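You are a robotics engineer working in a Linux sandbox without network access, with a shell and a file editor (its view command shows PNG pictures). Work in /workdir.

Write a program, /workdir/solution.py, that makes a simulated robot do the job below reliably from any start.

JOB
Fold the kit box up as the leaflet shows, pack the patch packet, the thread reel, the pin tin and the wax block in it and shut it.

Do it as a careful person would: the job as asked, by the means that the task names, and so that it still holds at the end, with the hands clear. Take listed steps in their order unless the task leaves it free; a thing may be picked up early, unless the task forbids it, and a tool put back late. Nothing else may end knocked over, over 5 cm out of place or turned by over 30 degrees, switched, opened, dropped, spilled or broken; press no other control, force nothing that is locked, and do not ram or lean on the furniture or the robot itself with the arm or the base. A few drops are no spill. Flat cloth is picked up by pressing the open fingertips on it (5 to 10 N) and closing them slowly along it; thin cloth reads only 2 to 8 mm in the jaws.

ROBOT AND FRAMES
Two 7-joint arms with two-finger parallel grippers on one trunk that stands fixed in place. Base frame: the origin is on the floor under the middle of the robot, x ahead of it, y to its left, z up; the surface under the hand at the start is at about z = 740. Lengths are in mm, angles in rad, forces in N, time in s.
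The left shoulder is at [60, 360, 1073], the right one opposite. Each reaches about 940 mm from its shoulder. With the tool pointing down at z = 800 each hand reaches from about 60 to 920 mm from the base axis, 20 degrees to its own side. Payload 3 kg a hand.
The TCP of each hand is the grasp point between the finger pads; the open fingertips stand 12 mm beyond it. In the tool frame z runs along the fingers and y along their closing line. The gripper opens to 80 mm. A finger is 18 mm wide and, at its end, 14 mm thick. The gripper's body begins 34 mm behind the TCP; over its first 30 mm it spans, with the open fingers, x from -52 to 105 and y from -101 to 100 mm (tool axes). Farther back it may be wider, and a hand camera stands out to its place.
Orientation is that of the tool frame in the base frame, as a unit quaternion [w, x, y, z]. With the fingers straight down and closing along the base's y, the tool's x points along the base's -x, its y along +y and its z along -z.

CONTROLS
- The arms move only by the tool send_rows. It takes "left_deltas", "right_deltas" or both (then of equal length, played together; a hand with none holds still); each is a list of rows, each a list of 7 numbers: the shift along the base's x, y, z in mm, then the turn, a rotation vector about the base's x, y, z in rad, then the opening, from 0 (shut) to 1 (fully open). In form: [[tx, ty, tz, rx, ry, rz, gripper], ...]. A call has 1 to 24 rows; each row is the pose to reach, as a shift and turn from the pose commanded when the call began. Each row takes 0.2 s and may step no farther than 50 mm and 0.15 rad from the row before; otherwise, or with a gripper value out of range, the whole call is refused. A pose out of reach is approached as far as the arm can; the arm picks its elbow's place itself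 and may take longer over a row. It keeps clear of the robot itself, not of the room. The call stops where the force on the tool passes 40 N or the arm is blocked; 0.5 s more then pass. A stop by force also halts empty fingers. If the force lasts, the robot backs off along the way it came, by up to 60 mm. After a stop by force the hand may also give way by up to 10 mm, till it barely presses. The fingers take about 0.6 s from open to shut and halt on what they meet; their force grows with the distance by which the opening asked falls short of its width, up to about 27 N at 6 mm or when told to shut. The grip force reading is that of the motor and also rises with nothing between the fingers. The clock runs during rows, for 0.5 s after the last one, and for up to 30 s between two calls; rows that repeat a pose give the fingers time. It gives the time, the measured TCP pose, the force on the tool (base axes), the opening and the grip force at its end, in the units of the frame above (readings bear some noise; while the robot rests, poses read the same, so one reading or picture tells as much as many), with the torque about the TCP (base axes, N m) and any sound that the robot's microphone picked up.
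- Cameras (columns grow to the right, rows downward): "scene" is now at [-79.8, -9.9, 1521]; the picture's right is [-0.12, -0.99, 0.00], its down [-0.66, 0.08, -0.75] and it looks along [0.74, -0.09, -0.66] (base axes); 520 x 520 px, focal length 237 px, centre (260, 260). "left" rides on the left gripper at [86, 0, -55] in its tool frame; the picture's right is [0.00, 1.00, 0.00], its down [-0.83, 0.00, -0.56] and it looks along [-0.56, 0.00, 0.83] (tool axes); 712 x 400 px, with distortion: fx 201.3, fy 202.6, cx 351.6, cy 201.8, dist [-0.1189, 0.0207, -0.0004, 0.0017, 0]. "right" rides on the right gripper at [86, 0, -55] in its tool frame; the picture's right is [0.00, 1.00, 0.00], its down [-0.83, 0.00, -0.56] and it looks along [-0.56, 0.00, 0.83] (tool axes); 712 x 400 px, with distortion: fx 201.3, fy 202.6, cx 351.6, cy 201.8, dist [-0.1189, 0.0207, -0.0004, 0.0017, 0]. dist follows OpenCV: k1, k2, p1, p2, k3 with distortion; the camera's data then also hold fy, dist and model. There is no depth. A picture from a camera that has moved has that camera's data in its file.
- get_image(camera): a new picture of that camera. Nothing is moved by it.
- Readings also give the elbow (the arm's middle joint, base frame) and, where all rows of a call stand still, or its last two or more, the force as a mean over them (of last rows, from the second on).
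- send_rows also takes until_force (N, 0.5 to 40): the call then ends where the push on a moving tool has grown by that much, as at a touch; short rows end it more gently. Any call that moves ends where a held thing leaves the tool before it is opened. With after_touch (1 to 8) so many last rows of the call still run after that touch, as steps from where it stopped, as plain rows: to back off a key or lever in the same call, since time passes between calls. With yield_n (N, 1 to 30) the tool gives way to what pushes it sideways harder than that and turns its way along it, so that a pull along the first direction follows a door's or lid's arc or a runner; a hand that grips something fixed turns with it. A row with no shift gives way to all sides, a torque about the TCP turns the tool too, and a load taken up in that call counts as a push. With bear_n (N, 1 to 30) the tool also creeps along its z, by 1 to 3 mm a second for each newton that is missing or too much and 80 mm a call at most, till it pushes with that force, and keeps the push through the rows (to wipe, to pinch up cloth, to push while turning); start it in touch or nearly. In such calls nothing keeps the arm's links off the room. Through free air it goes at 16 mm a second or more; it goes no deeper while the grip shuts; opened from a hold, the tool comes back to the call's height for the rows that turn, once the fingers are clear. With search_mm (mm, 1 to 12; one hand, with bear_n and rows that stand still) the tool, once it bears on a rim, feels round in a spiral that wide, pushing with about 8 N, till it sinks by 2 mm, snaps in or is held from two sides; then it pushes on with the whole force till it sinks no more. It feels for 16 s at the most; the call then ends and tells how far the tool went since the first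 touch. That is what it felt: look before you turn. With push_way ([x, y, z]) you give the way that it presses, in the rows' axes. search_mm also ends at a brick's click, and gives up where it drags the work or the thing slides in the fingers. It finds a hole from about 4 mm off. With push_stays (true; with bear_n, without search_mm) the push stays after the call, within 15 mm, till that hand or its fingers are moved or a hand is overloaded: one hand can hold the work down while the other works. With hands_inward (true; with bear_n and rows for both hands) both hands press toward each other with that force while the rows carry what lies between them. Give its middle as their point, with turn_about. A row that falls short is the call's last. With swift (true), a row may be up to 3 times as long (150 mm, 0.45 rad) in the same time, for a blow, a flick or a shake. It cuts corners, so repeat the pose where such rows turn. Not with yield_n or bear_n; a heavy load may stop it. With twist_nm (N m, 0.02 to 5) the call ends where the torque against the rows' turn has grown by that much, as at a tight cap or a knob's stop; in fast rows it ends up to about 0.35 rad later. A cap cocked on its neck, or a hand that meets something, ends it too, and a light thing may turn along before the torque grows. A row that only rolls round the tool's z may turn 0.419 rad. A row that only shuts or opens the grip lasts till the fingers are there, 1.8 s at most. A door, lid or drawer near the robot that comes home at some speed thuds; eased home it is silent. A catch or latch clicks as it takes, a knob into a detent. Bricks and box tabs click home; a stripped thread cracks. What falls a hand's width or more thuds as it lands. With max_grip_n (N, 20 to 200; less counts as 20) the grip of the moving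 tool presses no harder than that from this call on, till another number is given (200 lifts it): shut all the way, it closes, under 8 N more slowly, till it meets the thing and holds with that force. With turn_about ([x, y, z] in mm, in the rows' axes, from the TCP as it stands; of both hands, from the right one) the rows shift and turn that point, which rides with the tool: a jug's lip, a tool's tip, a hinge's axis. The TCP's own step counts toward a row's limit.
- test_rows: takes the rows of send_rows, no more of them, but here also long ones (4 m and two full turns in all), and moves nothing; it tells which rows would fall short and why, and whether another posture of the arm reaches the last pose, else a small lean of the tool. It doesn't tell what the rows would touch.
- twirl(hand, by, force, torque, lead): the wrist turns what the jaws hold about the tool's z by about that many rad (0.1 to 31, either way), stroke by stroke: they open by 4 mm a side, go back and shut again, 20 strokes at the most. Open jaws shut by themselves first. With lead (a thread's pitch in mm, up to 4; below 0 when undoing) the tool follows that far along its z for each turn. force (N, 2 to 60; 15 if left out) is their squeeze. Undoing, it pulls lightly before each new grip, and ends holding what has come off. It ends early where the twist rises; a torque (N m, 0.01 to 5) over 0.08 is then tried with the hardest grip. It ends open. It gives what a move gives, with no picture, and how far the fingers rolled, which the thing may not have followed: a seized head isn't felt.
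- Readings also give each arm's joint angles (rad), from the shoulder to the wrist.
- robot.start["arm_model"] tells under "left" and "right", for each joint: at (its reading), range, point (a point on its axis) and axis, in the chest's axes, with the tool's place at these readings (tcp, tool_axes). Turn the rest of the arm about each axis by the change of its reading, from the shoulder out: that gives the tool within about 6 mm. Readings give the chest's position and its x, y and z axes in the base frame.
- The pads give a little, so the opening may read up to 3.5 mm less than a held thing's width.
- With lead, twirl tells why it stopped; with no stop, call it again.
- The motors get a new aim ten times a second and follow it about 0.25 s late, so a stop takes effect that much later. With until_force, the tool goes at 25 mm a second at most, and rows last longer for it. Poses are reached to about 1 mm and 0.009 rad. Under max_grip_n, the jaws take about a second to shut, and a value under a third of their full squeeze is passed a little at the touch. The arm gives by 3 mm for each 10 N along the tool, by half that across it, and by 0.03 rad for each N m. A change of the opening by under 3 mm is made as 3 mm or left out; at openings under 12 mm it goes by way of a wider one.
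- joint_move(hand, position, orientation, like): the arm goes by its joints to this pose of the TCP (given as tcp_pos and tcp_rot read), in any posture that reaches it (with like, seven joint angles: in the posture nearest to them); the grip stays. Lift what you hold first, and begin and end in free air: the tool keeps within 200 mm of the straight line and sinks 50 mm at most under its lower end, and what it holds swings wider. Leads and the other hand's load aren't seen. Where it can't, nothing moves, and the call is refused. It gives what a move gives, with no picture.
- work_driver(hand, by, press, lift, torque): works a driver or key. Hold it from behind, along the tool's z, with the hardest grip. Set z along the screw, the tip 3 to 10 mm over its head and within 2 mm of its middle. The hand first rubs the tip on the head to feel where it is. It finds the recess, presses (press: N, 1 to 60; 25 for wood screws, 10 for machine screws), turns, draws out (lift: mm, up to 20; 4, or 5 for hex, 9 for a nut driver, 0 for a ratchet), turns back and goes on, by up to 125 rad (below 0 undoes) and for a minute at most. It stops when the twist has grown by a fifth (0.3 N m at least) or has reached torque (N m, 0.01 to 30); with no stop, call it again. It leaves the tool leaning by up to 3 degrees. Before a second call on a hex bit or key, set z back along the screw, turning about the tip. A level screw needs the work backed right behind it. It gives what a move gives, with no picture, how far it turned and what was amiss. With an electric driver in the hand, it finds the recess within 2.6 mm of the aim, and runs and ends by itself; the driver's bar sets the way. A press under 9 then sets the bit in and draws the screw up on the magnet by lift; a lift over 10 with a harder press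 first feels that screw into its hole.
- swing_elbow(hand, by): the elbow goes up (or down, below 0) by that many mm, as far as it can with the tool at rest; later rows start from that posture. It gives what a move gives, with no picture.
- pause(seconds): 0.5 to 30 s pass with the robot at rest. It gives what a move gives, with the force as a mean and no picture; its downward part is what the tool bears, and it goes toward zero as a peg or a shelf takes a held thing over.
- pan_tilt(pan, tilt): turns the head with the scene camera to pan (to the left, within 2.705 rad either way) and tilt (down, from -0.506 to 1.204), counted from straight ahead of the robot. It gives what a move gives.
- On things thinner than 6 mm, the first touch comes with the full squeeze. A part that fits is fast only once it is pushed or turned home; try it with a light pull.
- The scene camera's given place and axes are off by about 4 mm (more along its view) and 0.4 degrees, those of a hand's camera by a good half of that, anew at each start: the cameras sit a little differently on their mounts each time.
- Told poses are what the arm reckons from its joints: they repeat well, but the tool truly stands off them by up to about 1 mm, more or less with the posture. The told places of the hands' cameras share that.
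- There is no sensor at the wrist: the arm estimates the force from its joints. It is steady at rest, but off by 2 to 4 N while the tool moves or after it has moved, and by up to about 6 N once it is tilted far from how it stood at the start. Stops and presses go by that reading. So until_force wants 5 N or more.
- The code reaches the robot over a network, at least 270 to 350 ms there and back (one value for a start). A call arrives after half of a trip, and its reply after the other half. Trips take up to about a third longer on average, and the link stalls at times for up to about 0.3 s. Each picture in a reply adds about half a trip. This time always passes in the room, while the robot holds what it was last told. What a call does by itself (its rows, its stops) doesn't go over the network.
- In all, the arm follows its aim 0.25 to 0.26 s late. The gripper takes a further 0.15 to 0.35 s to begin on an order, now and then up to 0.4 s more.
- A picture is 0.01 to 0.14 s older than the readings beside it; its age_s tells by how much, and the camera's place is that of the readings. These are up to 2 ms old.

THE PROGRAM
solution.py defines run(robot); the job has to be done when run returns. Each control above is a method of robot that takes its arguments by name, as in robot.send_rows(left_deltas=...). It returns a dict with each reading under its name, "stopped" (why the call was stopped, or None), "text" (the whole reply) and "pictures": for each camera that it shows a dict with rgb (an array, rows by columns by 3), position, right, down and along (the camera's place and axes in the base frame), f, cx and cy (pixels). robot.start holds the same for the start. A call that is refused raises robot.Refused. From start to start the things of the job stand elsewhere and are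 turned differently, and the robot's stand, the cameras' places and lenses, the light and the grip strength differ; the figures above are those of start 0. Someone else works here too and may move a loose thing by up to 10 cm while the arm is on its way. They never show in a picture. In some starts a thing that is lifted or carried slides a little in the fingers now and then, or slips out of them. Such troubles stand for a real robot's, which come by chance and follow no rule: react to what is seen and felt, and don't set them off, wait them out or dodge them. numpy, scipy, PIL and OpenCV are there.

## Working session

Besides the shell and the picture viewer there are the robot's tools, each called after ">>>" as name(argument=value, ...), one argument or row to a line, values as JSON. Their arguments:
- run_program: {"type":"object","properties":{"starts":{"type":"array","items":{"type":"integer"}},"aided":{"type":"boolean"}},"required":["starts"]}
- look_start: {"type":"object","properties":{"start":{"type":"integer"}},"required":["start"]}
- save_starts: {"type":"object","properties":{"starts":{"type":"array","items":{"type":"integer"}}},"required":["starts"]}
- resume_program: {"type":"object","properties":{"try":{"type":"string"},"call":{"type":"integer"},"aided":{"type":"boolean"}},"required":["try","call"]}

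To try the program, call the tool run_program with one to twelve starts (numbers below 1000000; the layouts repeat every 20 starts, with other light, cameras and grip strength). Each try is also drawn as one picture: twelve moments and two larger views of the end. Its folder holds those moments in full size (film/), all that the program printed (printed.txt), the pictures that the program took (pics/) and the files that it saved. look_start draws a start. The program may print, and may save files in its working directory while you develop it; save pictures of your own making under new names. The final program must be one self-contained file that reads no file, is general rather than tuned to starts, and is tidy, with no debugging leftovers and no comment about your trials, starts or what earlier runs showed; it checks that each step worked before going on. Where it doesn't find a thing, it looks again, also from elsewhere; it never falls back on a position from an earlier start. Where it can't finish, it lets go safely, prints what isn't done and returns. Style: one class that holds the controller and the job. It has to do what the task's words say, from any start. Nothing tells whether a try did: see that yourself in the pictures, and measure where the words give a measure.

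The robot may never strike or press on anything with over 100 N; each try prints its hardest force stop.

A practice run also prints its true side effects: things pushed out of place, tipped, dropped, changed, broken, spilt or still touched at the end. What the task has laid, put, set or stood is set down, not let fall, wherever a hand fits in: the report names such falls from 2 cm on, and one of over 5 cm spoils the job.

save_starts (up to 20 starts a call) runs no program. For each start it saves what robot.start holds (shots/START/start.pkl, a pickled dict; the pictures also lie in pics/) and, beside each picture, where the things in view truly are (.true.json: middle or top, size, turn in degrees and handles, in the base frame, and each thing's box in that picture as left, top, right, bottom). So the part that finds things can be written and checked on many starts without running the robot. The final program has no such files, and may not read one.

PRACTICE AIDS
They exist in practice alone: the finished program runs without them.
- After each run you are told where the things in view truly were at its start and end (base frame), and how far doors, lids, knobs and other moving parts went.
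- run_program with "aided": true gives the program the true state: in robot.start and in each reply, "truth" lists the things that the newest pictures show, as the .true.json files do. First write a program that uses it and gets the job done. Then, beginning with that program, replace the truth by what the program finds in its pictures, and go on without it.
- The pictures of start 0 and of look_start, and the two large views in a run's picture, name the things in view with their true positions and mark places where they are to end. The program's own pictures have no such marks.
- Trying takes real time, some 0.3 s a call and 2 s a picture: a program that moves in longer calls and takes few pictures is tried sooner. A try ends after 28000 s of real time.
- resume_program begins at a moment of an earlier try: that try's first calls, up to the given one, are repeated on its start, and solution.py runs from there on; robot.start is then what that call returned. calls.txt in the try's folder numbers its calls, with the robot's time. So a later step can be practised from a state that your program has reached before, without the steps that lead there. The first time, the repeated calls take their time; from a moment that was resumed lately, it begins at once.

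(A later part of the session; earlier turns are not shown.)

```bash
cd /workdir && cat old/e1.py old/dev037.py old/dev038.py
```

```text
STAGE=1
OTHER={'left':'right','right':'left'}
def first(c,h,e):
    k=OTHER[h]; aw=90*e; ah=best(c,k,0,-105*e,0)
    c.move(**{k:[c.at(k,-25,-45*e,130,180,0)],h:[c.at(h,165,45*e,130,aw)]})
    c.pic(h); c.frame()
    hold(c,k,-25,-45*e,180,0)
    lift(c,h,k,(1,0),86.5,51.3,(0,45*e),aw)
    rehold(c,k,-20,-105*e,180,80); c.frame()
    bend(c,h,(1,0),86.5,51.3,(0,55*e),aw,100)
    pinch(c,h,86.5,55*e,22,aw,16)
    letgo(c,k,75); y=SH[k][1]*1.1; c.move(**{k:[A(480,y,c.cmd[k][2],*c.cmd[k][3:]),A(450,y,950,c.unwind(k,A(450,y),180),0,0,80)]})
    carry(c,h,86.5,55*e,22,aw,500,-150,180)
    if type(c.robot).__name__=='Fake': c.robot.box=[500,-150,180]
def run(robot):
    c=C(robot)
    if STAGE<1: c.frame(); first(c,*globals().get('FIRST',('left',-1)))
    if 'FIRST' in globals(): return
    if STAGE: c.pic('left'); c.frame()
    c.move(left=[c.at('left',-165,-45,130,270)]); c.move(right=[c.at('right',25,45,130,0,0)])
    c.pic('left'); c.frame()
    hold(c,'right',25,45,0,0)
    lift(c,'left','right',(-1,0),86.5,51.3,(0,-45),270)
    rehold(c,'right',0,105,0,80); c.pic('right'); c.frame()
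    for s in (-1,1): bend(c,'left',(s,0),86.5,51.3,(0,-55),270,139,20,lean=(0,-6))
    for s in (-1,1): ear(c,'left',s,-1,270,140,lean=(0,-15))
    c.move(left=[c.at('left',0,-220,120,270),c.at('left',18,-220,120,360)])
    c.pic('left')
    rehold(c,'right',-55,95,180,80,z=90); c.frame()
    front(c,'left')
    c.pic('left')
import numpy as np, pickle
from scipy.spatial.transform import Rotation as Rot
np.set_printoptions(precision=1,suppress=True,linewidth=200)
LOG=open('log.txt','w')
def log(*a): LOG.write(' '.join(str(x) for x in a)+'\n'); LOG.flush()
def A(*a): return np.array(a,float)
def rv(v): return Rot.from_rotvec(v).as_matrix()
def Rz(d): return rv([0,0,np.radians(d)])
def sind(d): return np.sin(np.radians(d))
def cosd(d): return np.cos(np.radians(d))
def wrap(d): return (d+180)%360-180
TABLE=740.0
SH={'left':A(60,360),'right':A(60,-360)}
MID={'left':-45,'right':45}
def tool(s):
    """s = x,y,z,azimuth,lean_x,lean_y,opening"""
    return rv(np.radians([-s[5],s[4],0]))@Rz(s[3])@np.diag([1.,-1,-1])
class Stopped(Exception): pass
class C:
    def __init__(s,robot):
        s.robot=robot; s.r=robot.start; s.cmd={}; s.T={}; s.snaps=[]; s.o=A(0,0,TABLE); s.yaw=0
        for h in SH:
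            s.cmd[h]=s.measured(h); f=s.r[h+'_contact_force'][2]
            if f>12: s.cmd[h][2]-=(f+1)/2.9
            if s.cmd[h][6]<6: s.cmd[h][6]=0
            if s.cmd[h][6]>78: s.cmd[h][6]=80
        s.truth(s.r)
    def unwind(s,h,p,az):
        d=SH[h]-p[:2]; mid=np.degrees(np.arctan2(d[1],d[0]))%360+MID[h]
        return mid+wrap(az-mid)
    def measured(s,h):
        q=s.r[h+'_tcp_rot']; R=Rot.from_quat([q[1],q[2],q[3],q[0]]).as_matrix(); p=np.array(s.r[h+'_tcp_pos'])
        up=-R[:,2]; t=np.degrees(np.arccos(np.clip(up[2],-1,1))); l=up[:2]/max(np.hypot(*up[:2]),1e-9)*t
        x=rv(np.radians([l[1],-l[0],0]))@R[:,0]; az=np.degrees(np.arctan2(x[1],x[0]))
        az=s.cmd[h][3]+wrap(az-s.cmd[h][3]) if h in s.cmd else s.unwind(h,p,az)
        return A(*p,az,*l,s.r[h+'_width'])
    def truth(s,r):
        s.last=r.get('truth',[])
        for t in s.last: s.T[t['name']]=t
    def frame(s):
        b=s.T['kit box']; s.o=A(b['centre'][0],b['centre'][1],TABLE); s.yaw=b['yaw']
    def ang(s,n): return s.T['kit box '+n]['now']
    def at(s,h,X,Y,Z,az,g=0,lean=(0,0),pt=(0,0,12)):
        """pose that puts the tool point pt at X,Y,Z of the box frame"""
        B=Rz(s.yaw); p=s.o+B@A(X,Y,Z)
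        v=A(*p,s.unwind(h,p,az+s.yaw),*(B[:2,:2]@A(*lean)),g)
        v[:3]-=tool(v)@A(*pt); return v
    def up(s,h,z,g=None):
        v=s.cmd[h].copy(); v[2]=TABLE+z
        if g is not None: v[6]=g
        return v
    def F(s,h): return Rz(-s.yaw)@np.array(s.r[h+'_contact_force'])
    def snap(s,tag=''):
        out=[]
        for t in s.last:
            if t['name']=='kit box': out.append(f"box{t['centre'][:2]} y{t['yaw']} t{t['tilt']}")
            elif 'now' in t and t['name'].startswith('kit') and abs(t['now'])>1.5: out.append(f"{''.join(w[0] for w in t['name'].split()[2:]).upper()}={t['now']:.0f}")
        log('   #',len(s.snaps),tag,' '.join(out))
        s.snaps.append(dict(tag=tag,T=dict(s.T),m={h:s.measured(h) for h in SH},q={h:s.r[h+'_joint angles'] for h in SH}))
        pickle.dump(s.snaps,open('snaps.pkl','wb'))
    def pic(s,c,tag=''):
        r=s.robot.get_image(camera=c); s.truth(r); s.snap(tag+' pic '+c); return r['pictures'].get(c)
    def path(s,h,wps,v,w):
        a=s.cmd[h]; out=[]
        for b in wps:
            d=b-a; n=max(1,int(np.ceil(max(np.linalg.norm(d[:3])/v,(abs(d[3])+np.hypot(d[4],d[5]))/w)-1e-6)))
            out+=[a+d*k/n for k in range(1,n+1)]; a=b
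        return out
    def move(s,left=None,right=None,v=40,w=7.4,tag='',**kw):
        P={h:s.path(h,x,v,w) for h,x in (('left',left),('right',right)) if x is not None}
        n=max(len(p) for p in P.values())
        for h in P: P[h]+=[P[h][-1]]*(n-len(P[h]))
        for i in range(0,n,24):
            args={}
            for h in P:
                a=s.cmd[h]; R0=tool(a)
                args[h+'_deltas']=[[float(x) for x in (*(b[:3]-a[:3]),*Rot.from_matrix(tool(b)@R0.T).as_rotvec(),np.clip(b[6]/80,0,1))] for b in P[h][i:i+24]]
            if type(s.robot).__name__=='Fake': s.robot.plan({h:P[h][i:i+24] for h in P},tag,s)
            r=s.robot.send_rows(**args,**kw); s.r=r; s.truth(r)
            for h in P:
                s.cmd[h]=P[h][i:i+24][-1].copy(); m=s.measured(h); B=Rz(-s.yaw)
                err=B@(m-s.cmd[h])[:3]
                if r['stopped'] or 'bear_n' in kw: s.cmd[h][:6]=m[:6]
                if tag or r['stopped'] or np.abs(err).max()>8:
                    log(f"{tag} {h[0]} tcp{B@(m[:3]-s.o)} e{err} F{s.F(h)} w={r[h+'_width']} gf={r[h+'_grasp_force']} {(r['stopped'] or '')[:70]}")
            odd=[l for l in r['text'].split('\n') if any(w in l for w in('short','clear','reach','limit','lean')) ]
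            if odd: log('    EXTRA',' / '.join(odd)[:400])
            extra={k:r[k] for k in r if not (k.startswith(('left','right','chest','head','stopped','stops so')) or k in('text','t','truth','pictures'))}
            if extra: log('    EXTRA',extra)
            if r['stopped']:
                if 'until_force' not in kw: s.snap('STOP'); raise Stopped(r['stopped'])
                break
        if tag: s.snap(tag)
        return r
HZ=1.5
def hold(c,h,X,Y,az,g=0,lean=(0,0),pt=(0,0,12),force=23,Z=3):
    P=lambda z:c.at(h,X,Y,Z+z,az,g,lean,pt)
    c.move(**{h:[P(9)]},v=25); f0=c.F(h)[2]
    c.move(**{h:[P(z) for z in (6,4,2.8,2,1.4,.8,.2,-.4,-1,-1.8,-3,-4.5,-6)]}); d=np.clip(6*force/max(c.F(h)[2]-f0,1),3,12)
    c.move(**{h:[P(-d)]},v=2,tag='hold')
def letgo(c,h,z=110):
    c.move(**{h:[c.up(h,c.cmd[h][2]-TABLE+14)]},v=4); c.move(**{h:[c.up(h,z)]})
def best(c,h,X,Y,az):
    """az or az+180, whichever suits the wrist"""
    p=c.at(h,X,Y,0,az)[:2]; d=SH[h]-p; mid=np.degrees(np.arctan2(d[1],d[0]))+MID[h]
    return az if abs(wrap(az+c.yaw-mid))<=90 else az+180
def lift(c,h,k,n,hinge,L,along,az,I=12):
    """raise a flat panel by its cut edge; k holds. n: outward direction"""
    n=A(*n); along=A(*along); k0=c.cmd[k].copy(); N=np.r_[Rz(c.yaw)[:2,:2]@n,0,0,0,0,0]
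    def edge(t,i,dz=-.7): return c.at(h,*(n*(hinge+L*cosd(t)-i+14)+along),dz+L*sind(t),az)
    c.move(**{h:[edge(0,-12,90),edge(0,-12,14)]}); c.move(**{h:[edge(0,-10,4),edge(0,-8,1),edge(0,-6)]},v=2)
    S=[(0,i) for i in np.arange(-4.5,4.6,1.5)]+[(0,7),(2,I-2),(5,I),(9,I),(13,I),(18,I),(24,I),(30,I),(36,I-1),(42,I-2),(48,I-4),(54,I-5),(60,I-6)]
    share=lambda i:max(0,i-3)/2
    c.move(**{h:[edge(t,i-share(i)) for t,i in S],k:[k0+N*share(i) for t,i in S]},tag='lift')
    c.move(**{h:[edge(60,i) for i in(0,-6,-16,-30,-45)],k:[k0]*5}); c.move(**{h:[c.up(h,100)]},tag='rel')
def bend(c,h,n,hinge,L,along,az,top,secs=0,lean=(0,0)):
    n=A(*n); along=A(*along); r=L-10
    def P(d,z,k=0): return c.at(h,*(n*(d+14)+along),z,az,0,A(*lean)*k)
    def push(t):
        k=np.clip((t-60)/60,0,1)
        if t<=90: return P(hinge+L*cosd(t)+1.5*sind(t),max(5,HZ+L*sind(t)-10),k)
        return P(hinge+r*cosd(t)+1.5*sind(t),HZ+r*sind(t)-1.5*cosd(t),k)
    c.move(**{h:[P(hinge+L+10,90),P(hinge+L+10,14)]})
    c.move(**{h:[P(hinge+L+5,5)]+[push(t) for t in np.arange(top,14,-7)[::-1]]},v=8,tag='over')
    if secs: c.robot.pause(seconds=secs)
    c.move(**{h:[push(t) for t in np.arange(top,85,-10)]+[P(hinge+25,r),P(hinge+45,r),P(hinge+45,90)]},v=14,tag='rel')
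def rehold(c,h,X,Y,az,g,z=75):
    c.move(**{h:[c.up(h,c.cmd[h][2]-TABLE+14)]},v=4); c.move(**{h:[c.up(h,z),c.at(h,X,Y,z-12,az,g)]}); hold(c,h,X,Y,az,g)
def ear(c,h,s,e,top,z=17,r=44,secs=0,flip=0,steps=0):
    """s: side (+1 right), e: end (-1 front); the finger's side face stays flat on the ear"""
    def P(t,z=z,off=0):
        u=A(-s*sind(t),e*cosd(t)); m=A(s*cosd(t),e*sind(t))
        d=t-np.clip(t,-25,140); w=9*cosd(d)+14*abs(sind(d))
        v=c.at(h,*(A(s*88,e*78.3)+r*u+m*(1.5+w+off)),z,90-90*s+s*e*60+flip); v[3]+=s*e*(t-d-60); return v
    c.move(**{h:[c.up(h,max(95,c.cmd[h][2]-TABLE)),P(-25,95,24),P(-25,z,24),P(-25,z,4)]}); c.move(**{h:[P(t) for t in(-20,-13,-6)]},v=6)
    if steps:
        for t in range(0,top+1,20): c.move(**{h:[P(max(0,t-14)),P(max(0,t-7)),P(t)]},v=6,tag=f'ear{t}')
    else: c.move(**{h:[P(t) for t in np.linspace(0,top,23)]},v=7,tag='ear')
    if secs: c.robot.pause(seconds=secs)
    c.move(**{h:[P(t) for t in np.linspace(top,78,11)]+[P(78,z,10),P(78,85,10)]},v=25,tag='rel')
    if e>0: return
    N=lambda x,z:c.at(h,s*(88+x+14),e*50,z,90-90*s+s*e*90+flip)
    c.move(**{h:[N(25,75),N(25,36),N(10,36)]},v=25); c.move(**{h:[N(-2.5,36)]*2},v=2,tag='nudge'); c.move(**{h:[N(15,36),N(15,85)]},v=25,tag='rel')

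def pinch(c,h,X,Y,z,az,out):
    c.move(**{h:[c.at(h,X+out,Y,90,az,80),c.at(h,X+out,Y,z,az,80)]},v=25)
    c.move(**{h:[c.at(h,X+out*k,Y,z,az,80*k) for k in np.linspace(1,0,8)]+[c.at(h,X,Y,z,az,0)]*2},tag='pinch')
def carry(c,h,X,Y,z,az,x,y,yaw,g=80):
    """slide the box to a new place by a pinched upright panel"""
    o,y0,az0=c.o.copy(),c.yaw,c.cmd[h][3]; turn=wrap(yaw-y0); P=[]
    for k in np.linspace(0,1,12):
        c.o=o+(A(x,y,TABLE)-o)*k; c.yaw=y0+turn*k; v=c.at(h,X,Y,z+1,az,0); v[3]=az0+turn*k; P.append(v)
    c.move(**{h:P},v=15,w=4,tag='moved')
    if type(c.robot).__name__=='Fake': c.robot.box=[x,y,yaw]
    v=c.cmd[h].copy(); v[6]=g; c.move(**{h:[v]*2}); c.move(**{h:[c.up(h,100)]},tag='free')
def chain(t1,t2,t3):
    d=lambda a:A(-cosd(a),sind(a))
    h2=A(-81.6,HZ)+51*d(t1); h3=h2+6.7*d(t1+t2); f=t1+t2+t3
    return h3,d(f),A(-sind(f),-cosd(f)),A(-81.6,HZ),d(t1),A(-sind(t1),-cosd(t1))
def front(c,h,k,X=18,steps=1):
    lift(c,h,k,(0,-1),132.6,54.9,(X,0),0)
    def P(t1,t23,g=42):
        """the inner finger on the inner wall; the outer one comes to lie on the front wall"""
        h3,d,m,*_=chain(t1,t23*.55,t23*.45); f=t1+t23
        if f<=90: Q=h3+48.2*d+m*1.5; Q[1]=max(5,Q[1]-10); y=Q[0]-14
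        elif f<=180: Q=h3+38.2*d+m*1.5; y=Q[0]-14
        else: Q=h3+np.interp(f,[180,260],[24.2,26])*d+m*1.5; y=Q[0]
        if f>=180: g=y+83.1+3
        return c.at(h,X,y-g/2,Q[1],0,g)
    c.move(**{h:[c.at(h,X,-235,90,0,42),c.at(h,X,-235,14,0,42)]}); c.move(**{h:[c.at(h,X,-230,5,0,42),P(0,10)]},v=4)
    K=[(0,10),(0,30),(10,45),(40,50),(65,52),(85,55),(91,70),(91,89),(90,110),(90,130),(90,150),(90,165),(90,178)]
    for a,b in zip(K,K[1:]):
        c.move(**{h:[P(*(A(*a)+(A(*b)-a)*u)) for u in np.linspace(.25,1,4)]},v=5,tag=f'{b}')
    c.move(**{h:[c.at(h,X,-85,24,0,14),c.at(h,X,-85,6,0,14)]},v=2)
    c.move(**{h:[c.at(h,X,-85,-6,0,14)]*6},v=1,tag='click')
    c.move(**{h:[c.at(h,X,-80,10,0,14),c.at(h,X,-78.3,14,0,40),c.at(h,X,-78.3,14,0,40),c.at(h,X,-78.3,100,0,40)]},v=10,tag='rel')
def bend2(c,h,n,hinge,L,along,az,top,secs=0,half=14,lean=(0,0)):
    """half: how far the pushing face stands from the tool's axis"""
    n=A(*n); along=A(*along); r=L-9
    def P(d,z,k=0): return c.at(h,*(n*(d+half)+along),z,az,0,A(*lean)*k)
    def push(t):
        k=np.clip((t-60)/60,0,1)
        if t<=90: return P(hinge+L*cosd(t)+1.5*sind(t),max(5,HZ+L*sind(t)-9),k)
        return P(hinge+r*cosd(t)+1.5*sind(t),HZ+r*sind(t)-1.5*cosd(t),k)
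    c.move(**{h:[P(hinge+L+10,90),P(hinge+L+10,14)]})
    c.move(**{h:[P(hinge+L+5,5)]+[push(t) for t in np.arange(top,14,-8)[::-1]]},v=8,tag='over')
    if secs: c.robot.pause(seconds=secs)
    c.move(**{h:[push(t) for t in np.arange(top,95,-10)]+[P(hinge+12,r),P(hinge+30,r),P(hinge+30,90)]},v=14,tag='rel')
def lidpose(c,h,a,b,d,lam,i=0,X=0):
    """back wall at a, lid at b to it; the finger's tip corner d from the lid's hinge (or its side face on the lid's end)"""
    f=a+b; u=A(cosd(f),sind(f)); n=A(sind(f),-cosd(f)); B=A(81.6,HZ)+51*A(cosd(a),sind(a))
    if f+lam<90: p=B+(154.9-i)*u+(154.9-d)*A(-sind(lam),-cosd(lam))
    else: p=B+d*u+(1.5-i)*n
    return c.at(h,X,p[0],p[1],90,0,(0,lam),pt=(-9,0,12))
def presser(c,h,force=14):
    c.move(**{h:[c.at(h,0,-83,110,270,0,(0,-35))]}); hold(c,h,0,-83,270,0,(0,-35),force=force,Z=54)
def presser(c,h,force=14,lam=38):
    c.move(**{h:[c.at(h,0,-83,110,270,0,(0,-lam))]}); hold(c,h,0,-83,270,0,(0,-lam),force=force,Z=54)
def raise_back(c,R):
    def W(a,g=0,back=0):
        p=A(81.6,HZ)+140*A(cosd(a),sind(a))+21*A(-sind(a),cosd(a))+back*A(sind(38-a),cosd(38-a))
        return c.at(R,-82,p[0],p[1],90,g,(0,38-a))
    c.move(right=[W(0,30,110),W(0,30,40)]); c.move(right=[W(0,30)],v=10); c.move(right=[W(0,0)]*3,tag='pinch')
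    c.move(right=[W(u) for u in np.linspace(3,60,16)],v=12,tag='60')
    c.move(right=[W(u) for u in np.linspace(55,28,6)]+[W(28,30)]*4+[W(28,30,90)],v=20,tag='free')
def stand_lid(c,R):
    P=lambda *a,**k:lidpose(c,R,*a,**k)
    c.move(right=[c.at(R,0,330,170,90,0,(0,30)),c.at(R,0,330,60,90,0,(0,45),pt=(-9,0,12))])
    c.move(right=[P(a,0,130,45) for a in range(15,71,5)]+[P(a,0,130-(a-70)*2,45) for a in range(75,91,5)],v=20,tag='90')
    c.move(right=[P(90,2,40,45,1)],v=10,tag='d40')
def run(robot):
    c=C(robot); c.frame(); L,R='left','right'
    if type(robot).__name__=='Fake': c.move(left=[c.at(L,20,165,3,270,0,(0,-15))])
    c.move(right=[c.at(R,0,360,100,90)]); c.pic(R); c.frame()
    bend2(c,R,(0,1),286,42,(0,0),90,142,0,half=9,lean=(0,10))
    letgo(c,L,100); c.move(left=[c.at(L,0,-83,110,270,0,(0,-35))]); c.pic(L); c.frame()
    presser(c,L); raise_back(c,R); stand_lid(c,R)
    P=lambda *a,**k:lidpose(c,R,*a,**k)
    def Q(b,i=1): return P(90,b,38,np.interp(b,[0,40,65,90],[45,45,25,0]),i)
    c.move(right=[Q(b) for b in range(5,61,5)],v=4,tag='60'); c.move(right=[Q(63),Q(65)],v=4,tag='65')
    G=lambda y,z:c.at(L,0,y,z,270,0,(0,-38),pt=(-9,0,12))
    c.move(left=[G(-76,68),G(-110,68),G(-110,96)],v=5,tag='left off'); c.pic(L)
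    for y,z,i in ((-92,96,1),(-84,95,2),(-76,93,3),(-68,90,3.5),(-64,86,4),(-64,78,5.5),(-66,70,7.5)):
        c.move(left=[G(y,z)],right=[Q(65,i)],v=3,tag=f'{y},{z}')
        if max(np.linalg.norm(c.F(h)) for h in(L,R))>25: break
    c.pic(L); c.pic('scene')
< truncated lines 258-292 >
...wrap(az-s.cmd[h][3]) if h in s.cmd else s.unwind(h,p,az)
        return A(*p,az,*l,s.r[h+'_width'])
    def truth(s,r):
        s.last=r.get('truth',[])
        for t in s.last: s.T[t['name']]=t
    def frame(s):
        b=s.T['kit box']; s.o=A(b['centre'][0],b['centre'][1],TABLE); s.yaw=b['yaw']
    def ang(s,n): return s.T['kit box '+n]['now']
    def at(s,h,X,Y,Z,az,g=0,lean=(0,0),pt=(0,0,12)):
        """pose that puts the tool point pt at X,Y,Z of the box frame"""
        B=Rz(s.yaw); p=s.o+B@A(X,Y,Z)
        v=A(*p,s.unwind(h,p,az+s.yaw),*(B[:2,:2]@A(*lean)),g)
        v[:3]-=tool(v)@A(*pt); return v
    def up(s,h,z,g=None):
        v=s.cmd[h].copy(); v[2]=TABLE+z
        if g is not None: v[6]=g
        return v
    def F(s,h): return Rz(-s.yaw)@np.array(s.r[h+'_contact_force'])
    def snap(s,tag=''):
        out=[]
        for t in s.last:
            if t['name']=='kit box': out.append(f"box{t['centre'][:2]} y{t['yaw']} t{t['tilt']}")
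            elif 'now' in t and t['name'].startswith('kit') and abs(t['now'])>1.5: out.append(f"{''.join(w[0] for w in t['name'].split()[2:]).upper()}={t['now']:.0f}")
        log('   #',len(s.snaps),tag,' '.join(out))
        s.snaps.append(dict(tag=tag,T=dict(s.T),m={h:s.measured(h) for h in SH},q={h:s.r[h+'_joint angles'] for h in SH}))
        pickle.dump(s.snaps,open('snaps.pkl','wb'))
    def pic(s,c,tag=''):
        r=s.robot.get_image(camera=c); s.truth(r); s.snap(tag+' pic '+c); return r['pictures'].get(c)
    def path(s,h,wps,v,w):
        a=s.cmd[h]; out=[]
        for b in wps:
            d=b-a; n=max(1,int(np.ceil(max(np.linalg.norm(d[:3])/v,(abs(d[3])+np.hypot(d[4],d[5]))/w)-1e-6)))
            out+=[a+d*k/n for k in range(1,n+1)]; a=b
        return out
    def move(s,left=None,right=None,v=40,w=7.4,tag='',**kw):
        P={h:s.path(h,x,v,w) for h,x in (('left',left),('right',right)) if x is not None}
        n=max(len(p) for p in P.values())
        for h in P: P[h]+=[P[h][-1]]*(n-len(P[h]))
        for i in range(0,n,24):
            args={}
            for h in P:
                a=s.cmd[h]; R0=tool(a)
                args[h+'_deltas']=[[float(x) for x in (*(b[:3]-a[:3]),*Rot.from_matrix(tool(b)@R0.T).as_rotvec(),np.clip(b[6]/80,0,1))] for b in P[h][i:i+24]]
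            if type(s.robot).__name__=='Fake': s.robot.plan({h:P[h][i:i+24] for h in P},tag,s)
            r=s.robot.send_rows(**args,**kw); s.r=r; s.truth(r)
            for h in P:
                s.cmd[h]=P[h][i:i+24][-1].copy(); m=s.measured(h); B=Rz(-s.yaw)
                err=B@(m-s.cmd[h])[:3]
                if r['stopped'] or 'bear_n' in kw: s.cmd[h][:6]=m[:6]
                if tag or r['stopped'] or np.abs(err).max()>8:
                    log(f"{tag} {h[0]} tcp{B@(m[:3]-s.o)} e{err} F{s.F(h)} w={r[h+'_width']} gf={r[h+'_grasp_force']} {(r['stopped'] or '')[:70]}")
            odd=[l for l in r['text'].split('\n') if any(w in l for w in('short','clear','reach','limit','lean')) ]
            if odd: log('    EXTRA',' / '.join(odd)[:400])
            extra={k:r[k] for k in r if not (k.startswith(('left','right','chest','head','stopped','stops so')) or k in('text','t','truth','pictures'))}
            if extra: log('    EXTRA',extra)
            if r['stopped']:
                if 'until_force' not in kw: s.snap('STOP'); raise Stopped(r['stopped'])
                break
        if tag: s.snap(tag)
        return r
HZ=1.5
def hold(c,h,X,Y,az,g=0,lean=(0,0),pt=(0,0,12),force=23,Z=3):
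    P=lambda z:c.at(h,X,Y,Z+z,az,g,lean,pt)
    c.move(**{h:[P(9)]},v=25); f0=c.F(h)[2]
    c.move(**{h:[P(z) for z in (6,4,2.8,2,1.4,.8,.2,-.4,-1,-1.8,-3,-4.5,-6)]}); d=np.clip(6*force/max(c.F(h)[2]-f0,1),3,12)
    c.move(**{h:[P(-d)]},v=2,tag='hold')
def letgo(c,h,z=110):
    c.move(**{h:[c.up(h,c.cmd[h][2]-TABLE+14)]},v=4); c.move(**{h:[c.up(h,z)]})
def best(c,h,X,Y,az):
    """az or az+180, whichever suits the wrist"""
    p=c.at(h,X,Y,0,az)[:2]; d=SH[h]-p; mid=np.degrees(np.arctan2(d[1],d[0]))+MID[h]
    return az if abs(wrap(az+c.yaw-mid))<=90 else az+180
def lift(c,h,k,n,hinge,L,along,az,I=12):
    """raise a flat panel by its cut edge; k holds. n: outward direction"""
    n=A(*n); along=A(*along); k0=c.cmd[k].copy(); N=np.r_[Rz(c.yaw)[:2,:2]@n,0,0,0,0,0]
    def edge(t,i,dz=-.7): return c.at(h,*(n*(hinge+L*cosd(t)-i+14)+along),dz+L*sind(t),az)
    c.move(**{h:[edge(0,-12,90),edge(0,-12,14)]}); c.move(**{h:[edge(0,-10,4),edge(0,-8,1),edge(0,-6)]},v=2)
    S=[(0,i) for i in np.arange(-4.5,4.6,1.5)]+[(0,7),(2,I-2),(5,I),(9,I),(13,I),(18,I),(24,I),(30,I),(36,I-1),(42,I-2),(48,I-4),(54,I-5),(60,I-6)]
    share=lambda i:max(0,i-3)/2
    c.move(**{h:[edge(t,i-share(i)) for t,i in S],k:[k0+N*share(i) for t,i in S]},tag='lift')
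    c.move(**{h:[edge(60,i) for i in(0,-6,-16,-30,-45)],k:[k0]*5}); c.move(**{h:[c.up(h,100)]},tag='rel')
def bend(c,h,n,hinge,L,along,az,top,secs=0,lean=(0,0)):
    n=A(*n); along=A(*along); r=L-10
    def P(d,z,k=0): return c.at(h,*(n*(d+14)+along),z,az,0,A(*lean)*k)
    def push(t):
        k=np.clip((t-60)/60,0,1)
        if t<=90: return P(hinge+L*cosd(t)+1.5*sind(t),max(5,HZ+L*sind(t)-10),k)
        return P(hinge+r*cosd(t)+1.5*sind(t),HZ+r*sind(t)-1.5*cosd(t),k)
    c.move(**{h:[P(hinge+L+10,90),P(hinge+L+10,14)]})
    c.move(**{h:[P(hinge+L+5,5)]+[push(t) for t in np.arange(top,14,-7)[::-1]]},v=8,tag='over')
    if secs: c.robot.pause(seconds=secs)
    c.move(**{h:[push(t) for t in np.arange(top,85,-10)]+[P(hinge+25,r),P(hinge+45,r),P(hinge+45,90)]},v=14,tag='rel')
def rehold(c,h,X,Y,az,g,z=75):
    c.move(**{h:[c.up(h,c.cmd[h][2]-TABLE+14)]},v=4); c.move(**{h:[c.up(h,z),c.at(h,X,Y,z-12,az,g)]}); hold(c,h,X,Y,az,g)
def ear(c,h,s,e,top,z=17,r=44,secs=0,flip=0,steps=0):
    """s: side (+1 right), e: end (-1 front); the finger's side face stays flat on the ear"""
    def P(t,z=z,off=0):
        u=A(-s*sind(t),e*cosd(t)); m=A(s*cosd(t),e*sind(t))
        d=t-np.clip(t,-25,140); w=9*cosd(d)+14*abs(sind(d))
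        v=c.at(h,*(A(s*88,e*78.3)+r*u+m*(1.5+w+off)),z,90-90*s+s*e*60+flip); v[3]+=s*e*(t-d-60); return v
    c.move(**{h:[c.up(h,max(95,c.cmd[h][2]-TABLE)),P(-25,95,24),P(-25,z,24),P(-25,z,4)]}); c.move(**{h:[P(t) for t in(-20,-13,-6)]},v=6)
    if steps:
        for t in range(0,top+1,20): c.move(**{h:[P(max(0,t-14)),P(max(0,t-7)),P(t)]},v=6,tag=f'ear{t}')
    else: c.move(**{h:[P(t) for t in np.linspace(0,top,23)]},v=7,tag='ear')
    if secs: c.robot.pause(seconds=secs)
    c.move(**{h:[P(t) for t in np.linspace(top,78,11)]+[P(78,z,10),P(78,85,10)]},v=25,tag='rel')
    if e>0: return
    N=lambda x,z:c.at(h,s*(88+x+14),e*50,z,90-90*s+s*e*90+flip)
    c.move(**{h:[N(25,75),N(25,36),N(10,36)]},v=25); c.move(**{h:[N(-2.5,36)]*2},v=2,tag='nudge'); c.move(**{h:[N(15,36),N(15,85)]},v=25,tag='rel')

def pinch(c,h,X,Y,z,az,out):
    c.move(**{h:[c.at(h,X+out,Y,90,az,80),c.at(h,X+out,Y,z,az,80)]},v=25)
    c.move(**{h:[c.at(h,X+out*k,Y,z,az,80*k) for k in np.linspace(1,0,8)]+[c.at(h,X,Y,z,az,0)]*2},tag='pinch')
def carry(c,h,X,Y,z,az,x,y,yaw,g=80):
    """slide the box to a new place by a pinched upright panel"""
    o,y0,az0=c.o.copy(),c.yaw,c.cmd[h][3]; turn=wrap(yaw-y0); P=[]
    for k in np.linspace(0,1,12):
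        c.o=o+(A(x,y,TABLE)-o)*k; c.yaw=y0+turn*k; v=c.at(h,X,Y,z+1,az,0); v[3]=az0+turn*k; P.append(v)
    c.move(**{h:P},v=15,w=4,tag='moved')
    if type(c.robot).__name__=='Fake': c.robot.box=[x,y,yaw]
    v=c.cmd[h].copy(); v[6]=g; c.move(**{h:[v]*2}); c.move(**{h:[c.up(h,100)]},tag='free')
def chain(t1,t2,t3):
    d=lambda a:A(-cosd(a),sind(a))
    h2=A(-81.6,HZ)+51*d(t1); h3=h2+6.7*d(t1+t2); f=t1+t2+t3
    return h3,d(f),A(-sind(f),-cosd(f)),A(-81.6,HZ),d(t1),A(-sind(t1),-cosd(t1))
def front(c,h,k,X=18,steps=1):
    lift(c,h,k,(0,-1),132.6,54.9,(X,0),0)
    def P(t1,t23,g=42):
        """the inner finger on the inner wall; the outer one comes to lie on the front wall"""
        h3,d,m,*_=chain(t1,t23*.55,t23*.45); f=t1+t23
        if f<=90: Q=h3+48.2*d+m*1.5; Q[1]=max(5,Q[1]-10); y=Q[0]-14
        elif f<=180: Q=h3+38.2*d+m*1.5; y=Q[0]-14
        else: Q=h3+np.interp(f,[180,260],[24.2,26])*d+m*1.5; y=Q[0]
        if f>=180: g=y+83.1+3
        return c.at(h,X,y-g/2,Q[1],0,g)
    c.move(**{h:[c.at(h,X,-235,90,0,42),c.at(h,X,-235,14,0,42)]}); c.move(**{h:[c.at(h,X,-230,5,0,42),P(0,10)]},v=4)
    K=[(0,10),(0,30),(10,45),(40,50),(65,52),(85,55),(91,70),(91,89),(90,110),(90,130),(90,150),(90,165),(90,178)]
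    for a,b in zip(K,K[1:]):
        c.move(**{h:[P(*(A(*a)+(A(*b)-a)*u)) for u in np.linspace(.25,1,4)]},v=5,tag=f'{b}')
    c.move(**{h:[c.at(h,X,-85,24,0,14),c.at(h,X,-85,6,0,14)]},v=2)
    c.move(**{h:[c.at(h,X,-85,-6,0,14)]*6},v=1,tag='click')
    c.move(**{h:[c.at(h,X,-80,10,0,14),c.at(h,X,-78.3,14,0,40),c.at(h,X,-78.3,14,0,40),c.at(h,X,-78.3,100,0,40)]},v=10,tag='rel')
def bend2(c,h,n,hinge,L,along,az,top,secs=0,half=14,lean=(0,0)):
    """half: how far the pushing face stands from the tool's axis"""
    n=A(*n); along=A(*along); r=L-9
    def P(d,z,k=0): return c.at(h,*(n*(d+half)+along),z,az,0,A(*lean)*k)
    def push(t):
        k=np.clip((t-60)/60,0,1)
        if t<=90: return P(hinge+L*cosd(t)+1.5*sind(t),max(5,HZ+L*sind(t)-9),k)
        return P(hinge+r*cosd(t)+1.5*sind(t),HZ+r*sind(t)-1.5*cosd(t),k)
    c.move(**{h:[P(hinge+L+10,90),P(hinge+L+10,14)]})
    c.move(**{h:[P(hinge+L+5,5)]+[push(t) for t in np.arange(top,14,-8)[::-1]]},v=8,tag='over')
    if secs: c.robot.pause(seconds=secs)
    c.move(**{h:[push(t) for t in np.arange(top,95,-10)]+[P(hinge+12,r),P(hinge+30,r),P(hinge+30,90)]},v=14,tag='rel')
def lidpose(c,h,a,b,d,lam,i=0,X=0):
    """back wall at a, lid at b to it; the finger's tip corner d from the lid's hinge (or its side face on the lid's end)"""
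    f=a+b; u=A(cosd(f),sind(f)); n=A(sind(f),-cosd(f)); B=A(81.6,HZ)+51*A(cosd(a),sind(a))
    if f+lam<90: p=B+(154.9-i)*u+(154.9-d)*A(-sind(lam),-cosd(lam))
    else: p=B+d*u+(1.5-i)*n
    return c.at(h,X,p[0],p[1],90,0,(0,lam),pt=(-9,0,12))
def presser(c,h,force=14):
    c.move(**{h:[c.at(h,0,-83,110,270,0,(0,-35))]}); hold(c,h,0,-83,270,0,(0,-35),force=force,Z=54)
def presser(c,h,force=14,lam=38):
    c.move(**{h:[c.at(h,0,-83,110,270,0,(0,-lam))]}); hold(c,h,0,-83,270,0,(0,-lam),force=force,Z=54)
def raise_back(c,R):
    def W(a,g=0,back=0):
        p=A(81.6,HZ)+140*A(cosd(a),sind(a))+21*A(-sind(a),cosd(a))+back*A(sind(38-a),cosd(38-a))
        return c.at(R,-82,p[0],p[1],90,g,(0,38-a))
    c.move(right=[W(0,30,110),W(0,30,40)]); c.move(right=[W(0,30)],v=10); c.move(right=[W(0,0)]*3,tag='pinch')
    c.move(right=[W(u) for u in np.linspace(3,60,16)],v=12,tag='60')
    c.move(right=[W(u) for u in np.linspace(55,28,6)]+[W(28,30)]*4+[W(28,30,90)],v=20,tag='free')
def stand_lid(c,R):
    P=lambda *a,**k:lidpose(c,R,*a,**k)
    c.move(right=[c.at(R,0,330,170,90,0,(0,30)),c.at(R,0,330,60,90,0,(0,45),pt=(-9,0,12))])
    c.move(right=[P(a,0,130,45) for a in range(15,71,5)]+[P(a,0,130-(a-70)*2,45) for a in range(75,91,5)],v=20,tag='90')
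    c.move(right=[P(90,2,40,45,1)],v=10,tag='d40')
def run(robot):
    c=C(robot); c.frame(); L,R='left','right'
    P=lambda *a,**k:lidpose(c,R,*a,**k)
    def Q(b,i=1,d=38): return P(90,b,d,np.interp(b,[0,40,65,90],[45,45,25,0]),i)
    c.cmd[R]=Q(65,7.5)
    c.move(right=[Q(75,4)],v=2,tag='75')
    G=lambda y,z:c.at(L,0,y,z,270,0,(0,-38),pt=(-9,0,12))
    c.move(left=[G(-76,73),G(-110,80),G(-140,110)],v=5,tag='left off')
    for b,i in ((80,4),(85,4),(90,3),(90,6)): c.move(right=[Q(b,i)],v=2,tag=f'{b}')
    c.pic(L)
    c.move(right=[Q(90,-3),Q(90,-20)],v=2,tag='off'); c.move(right=[c.up(R,150)]); c.pic(L)
    for k in range(3): robot.pause(seconds=20); c.pic(L)
    c.pic('scene')
```

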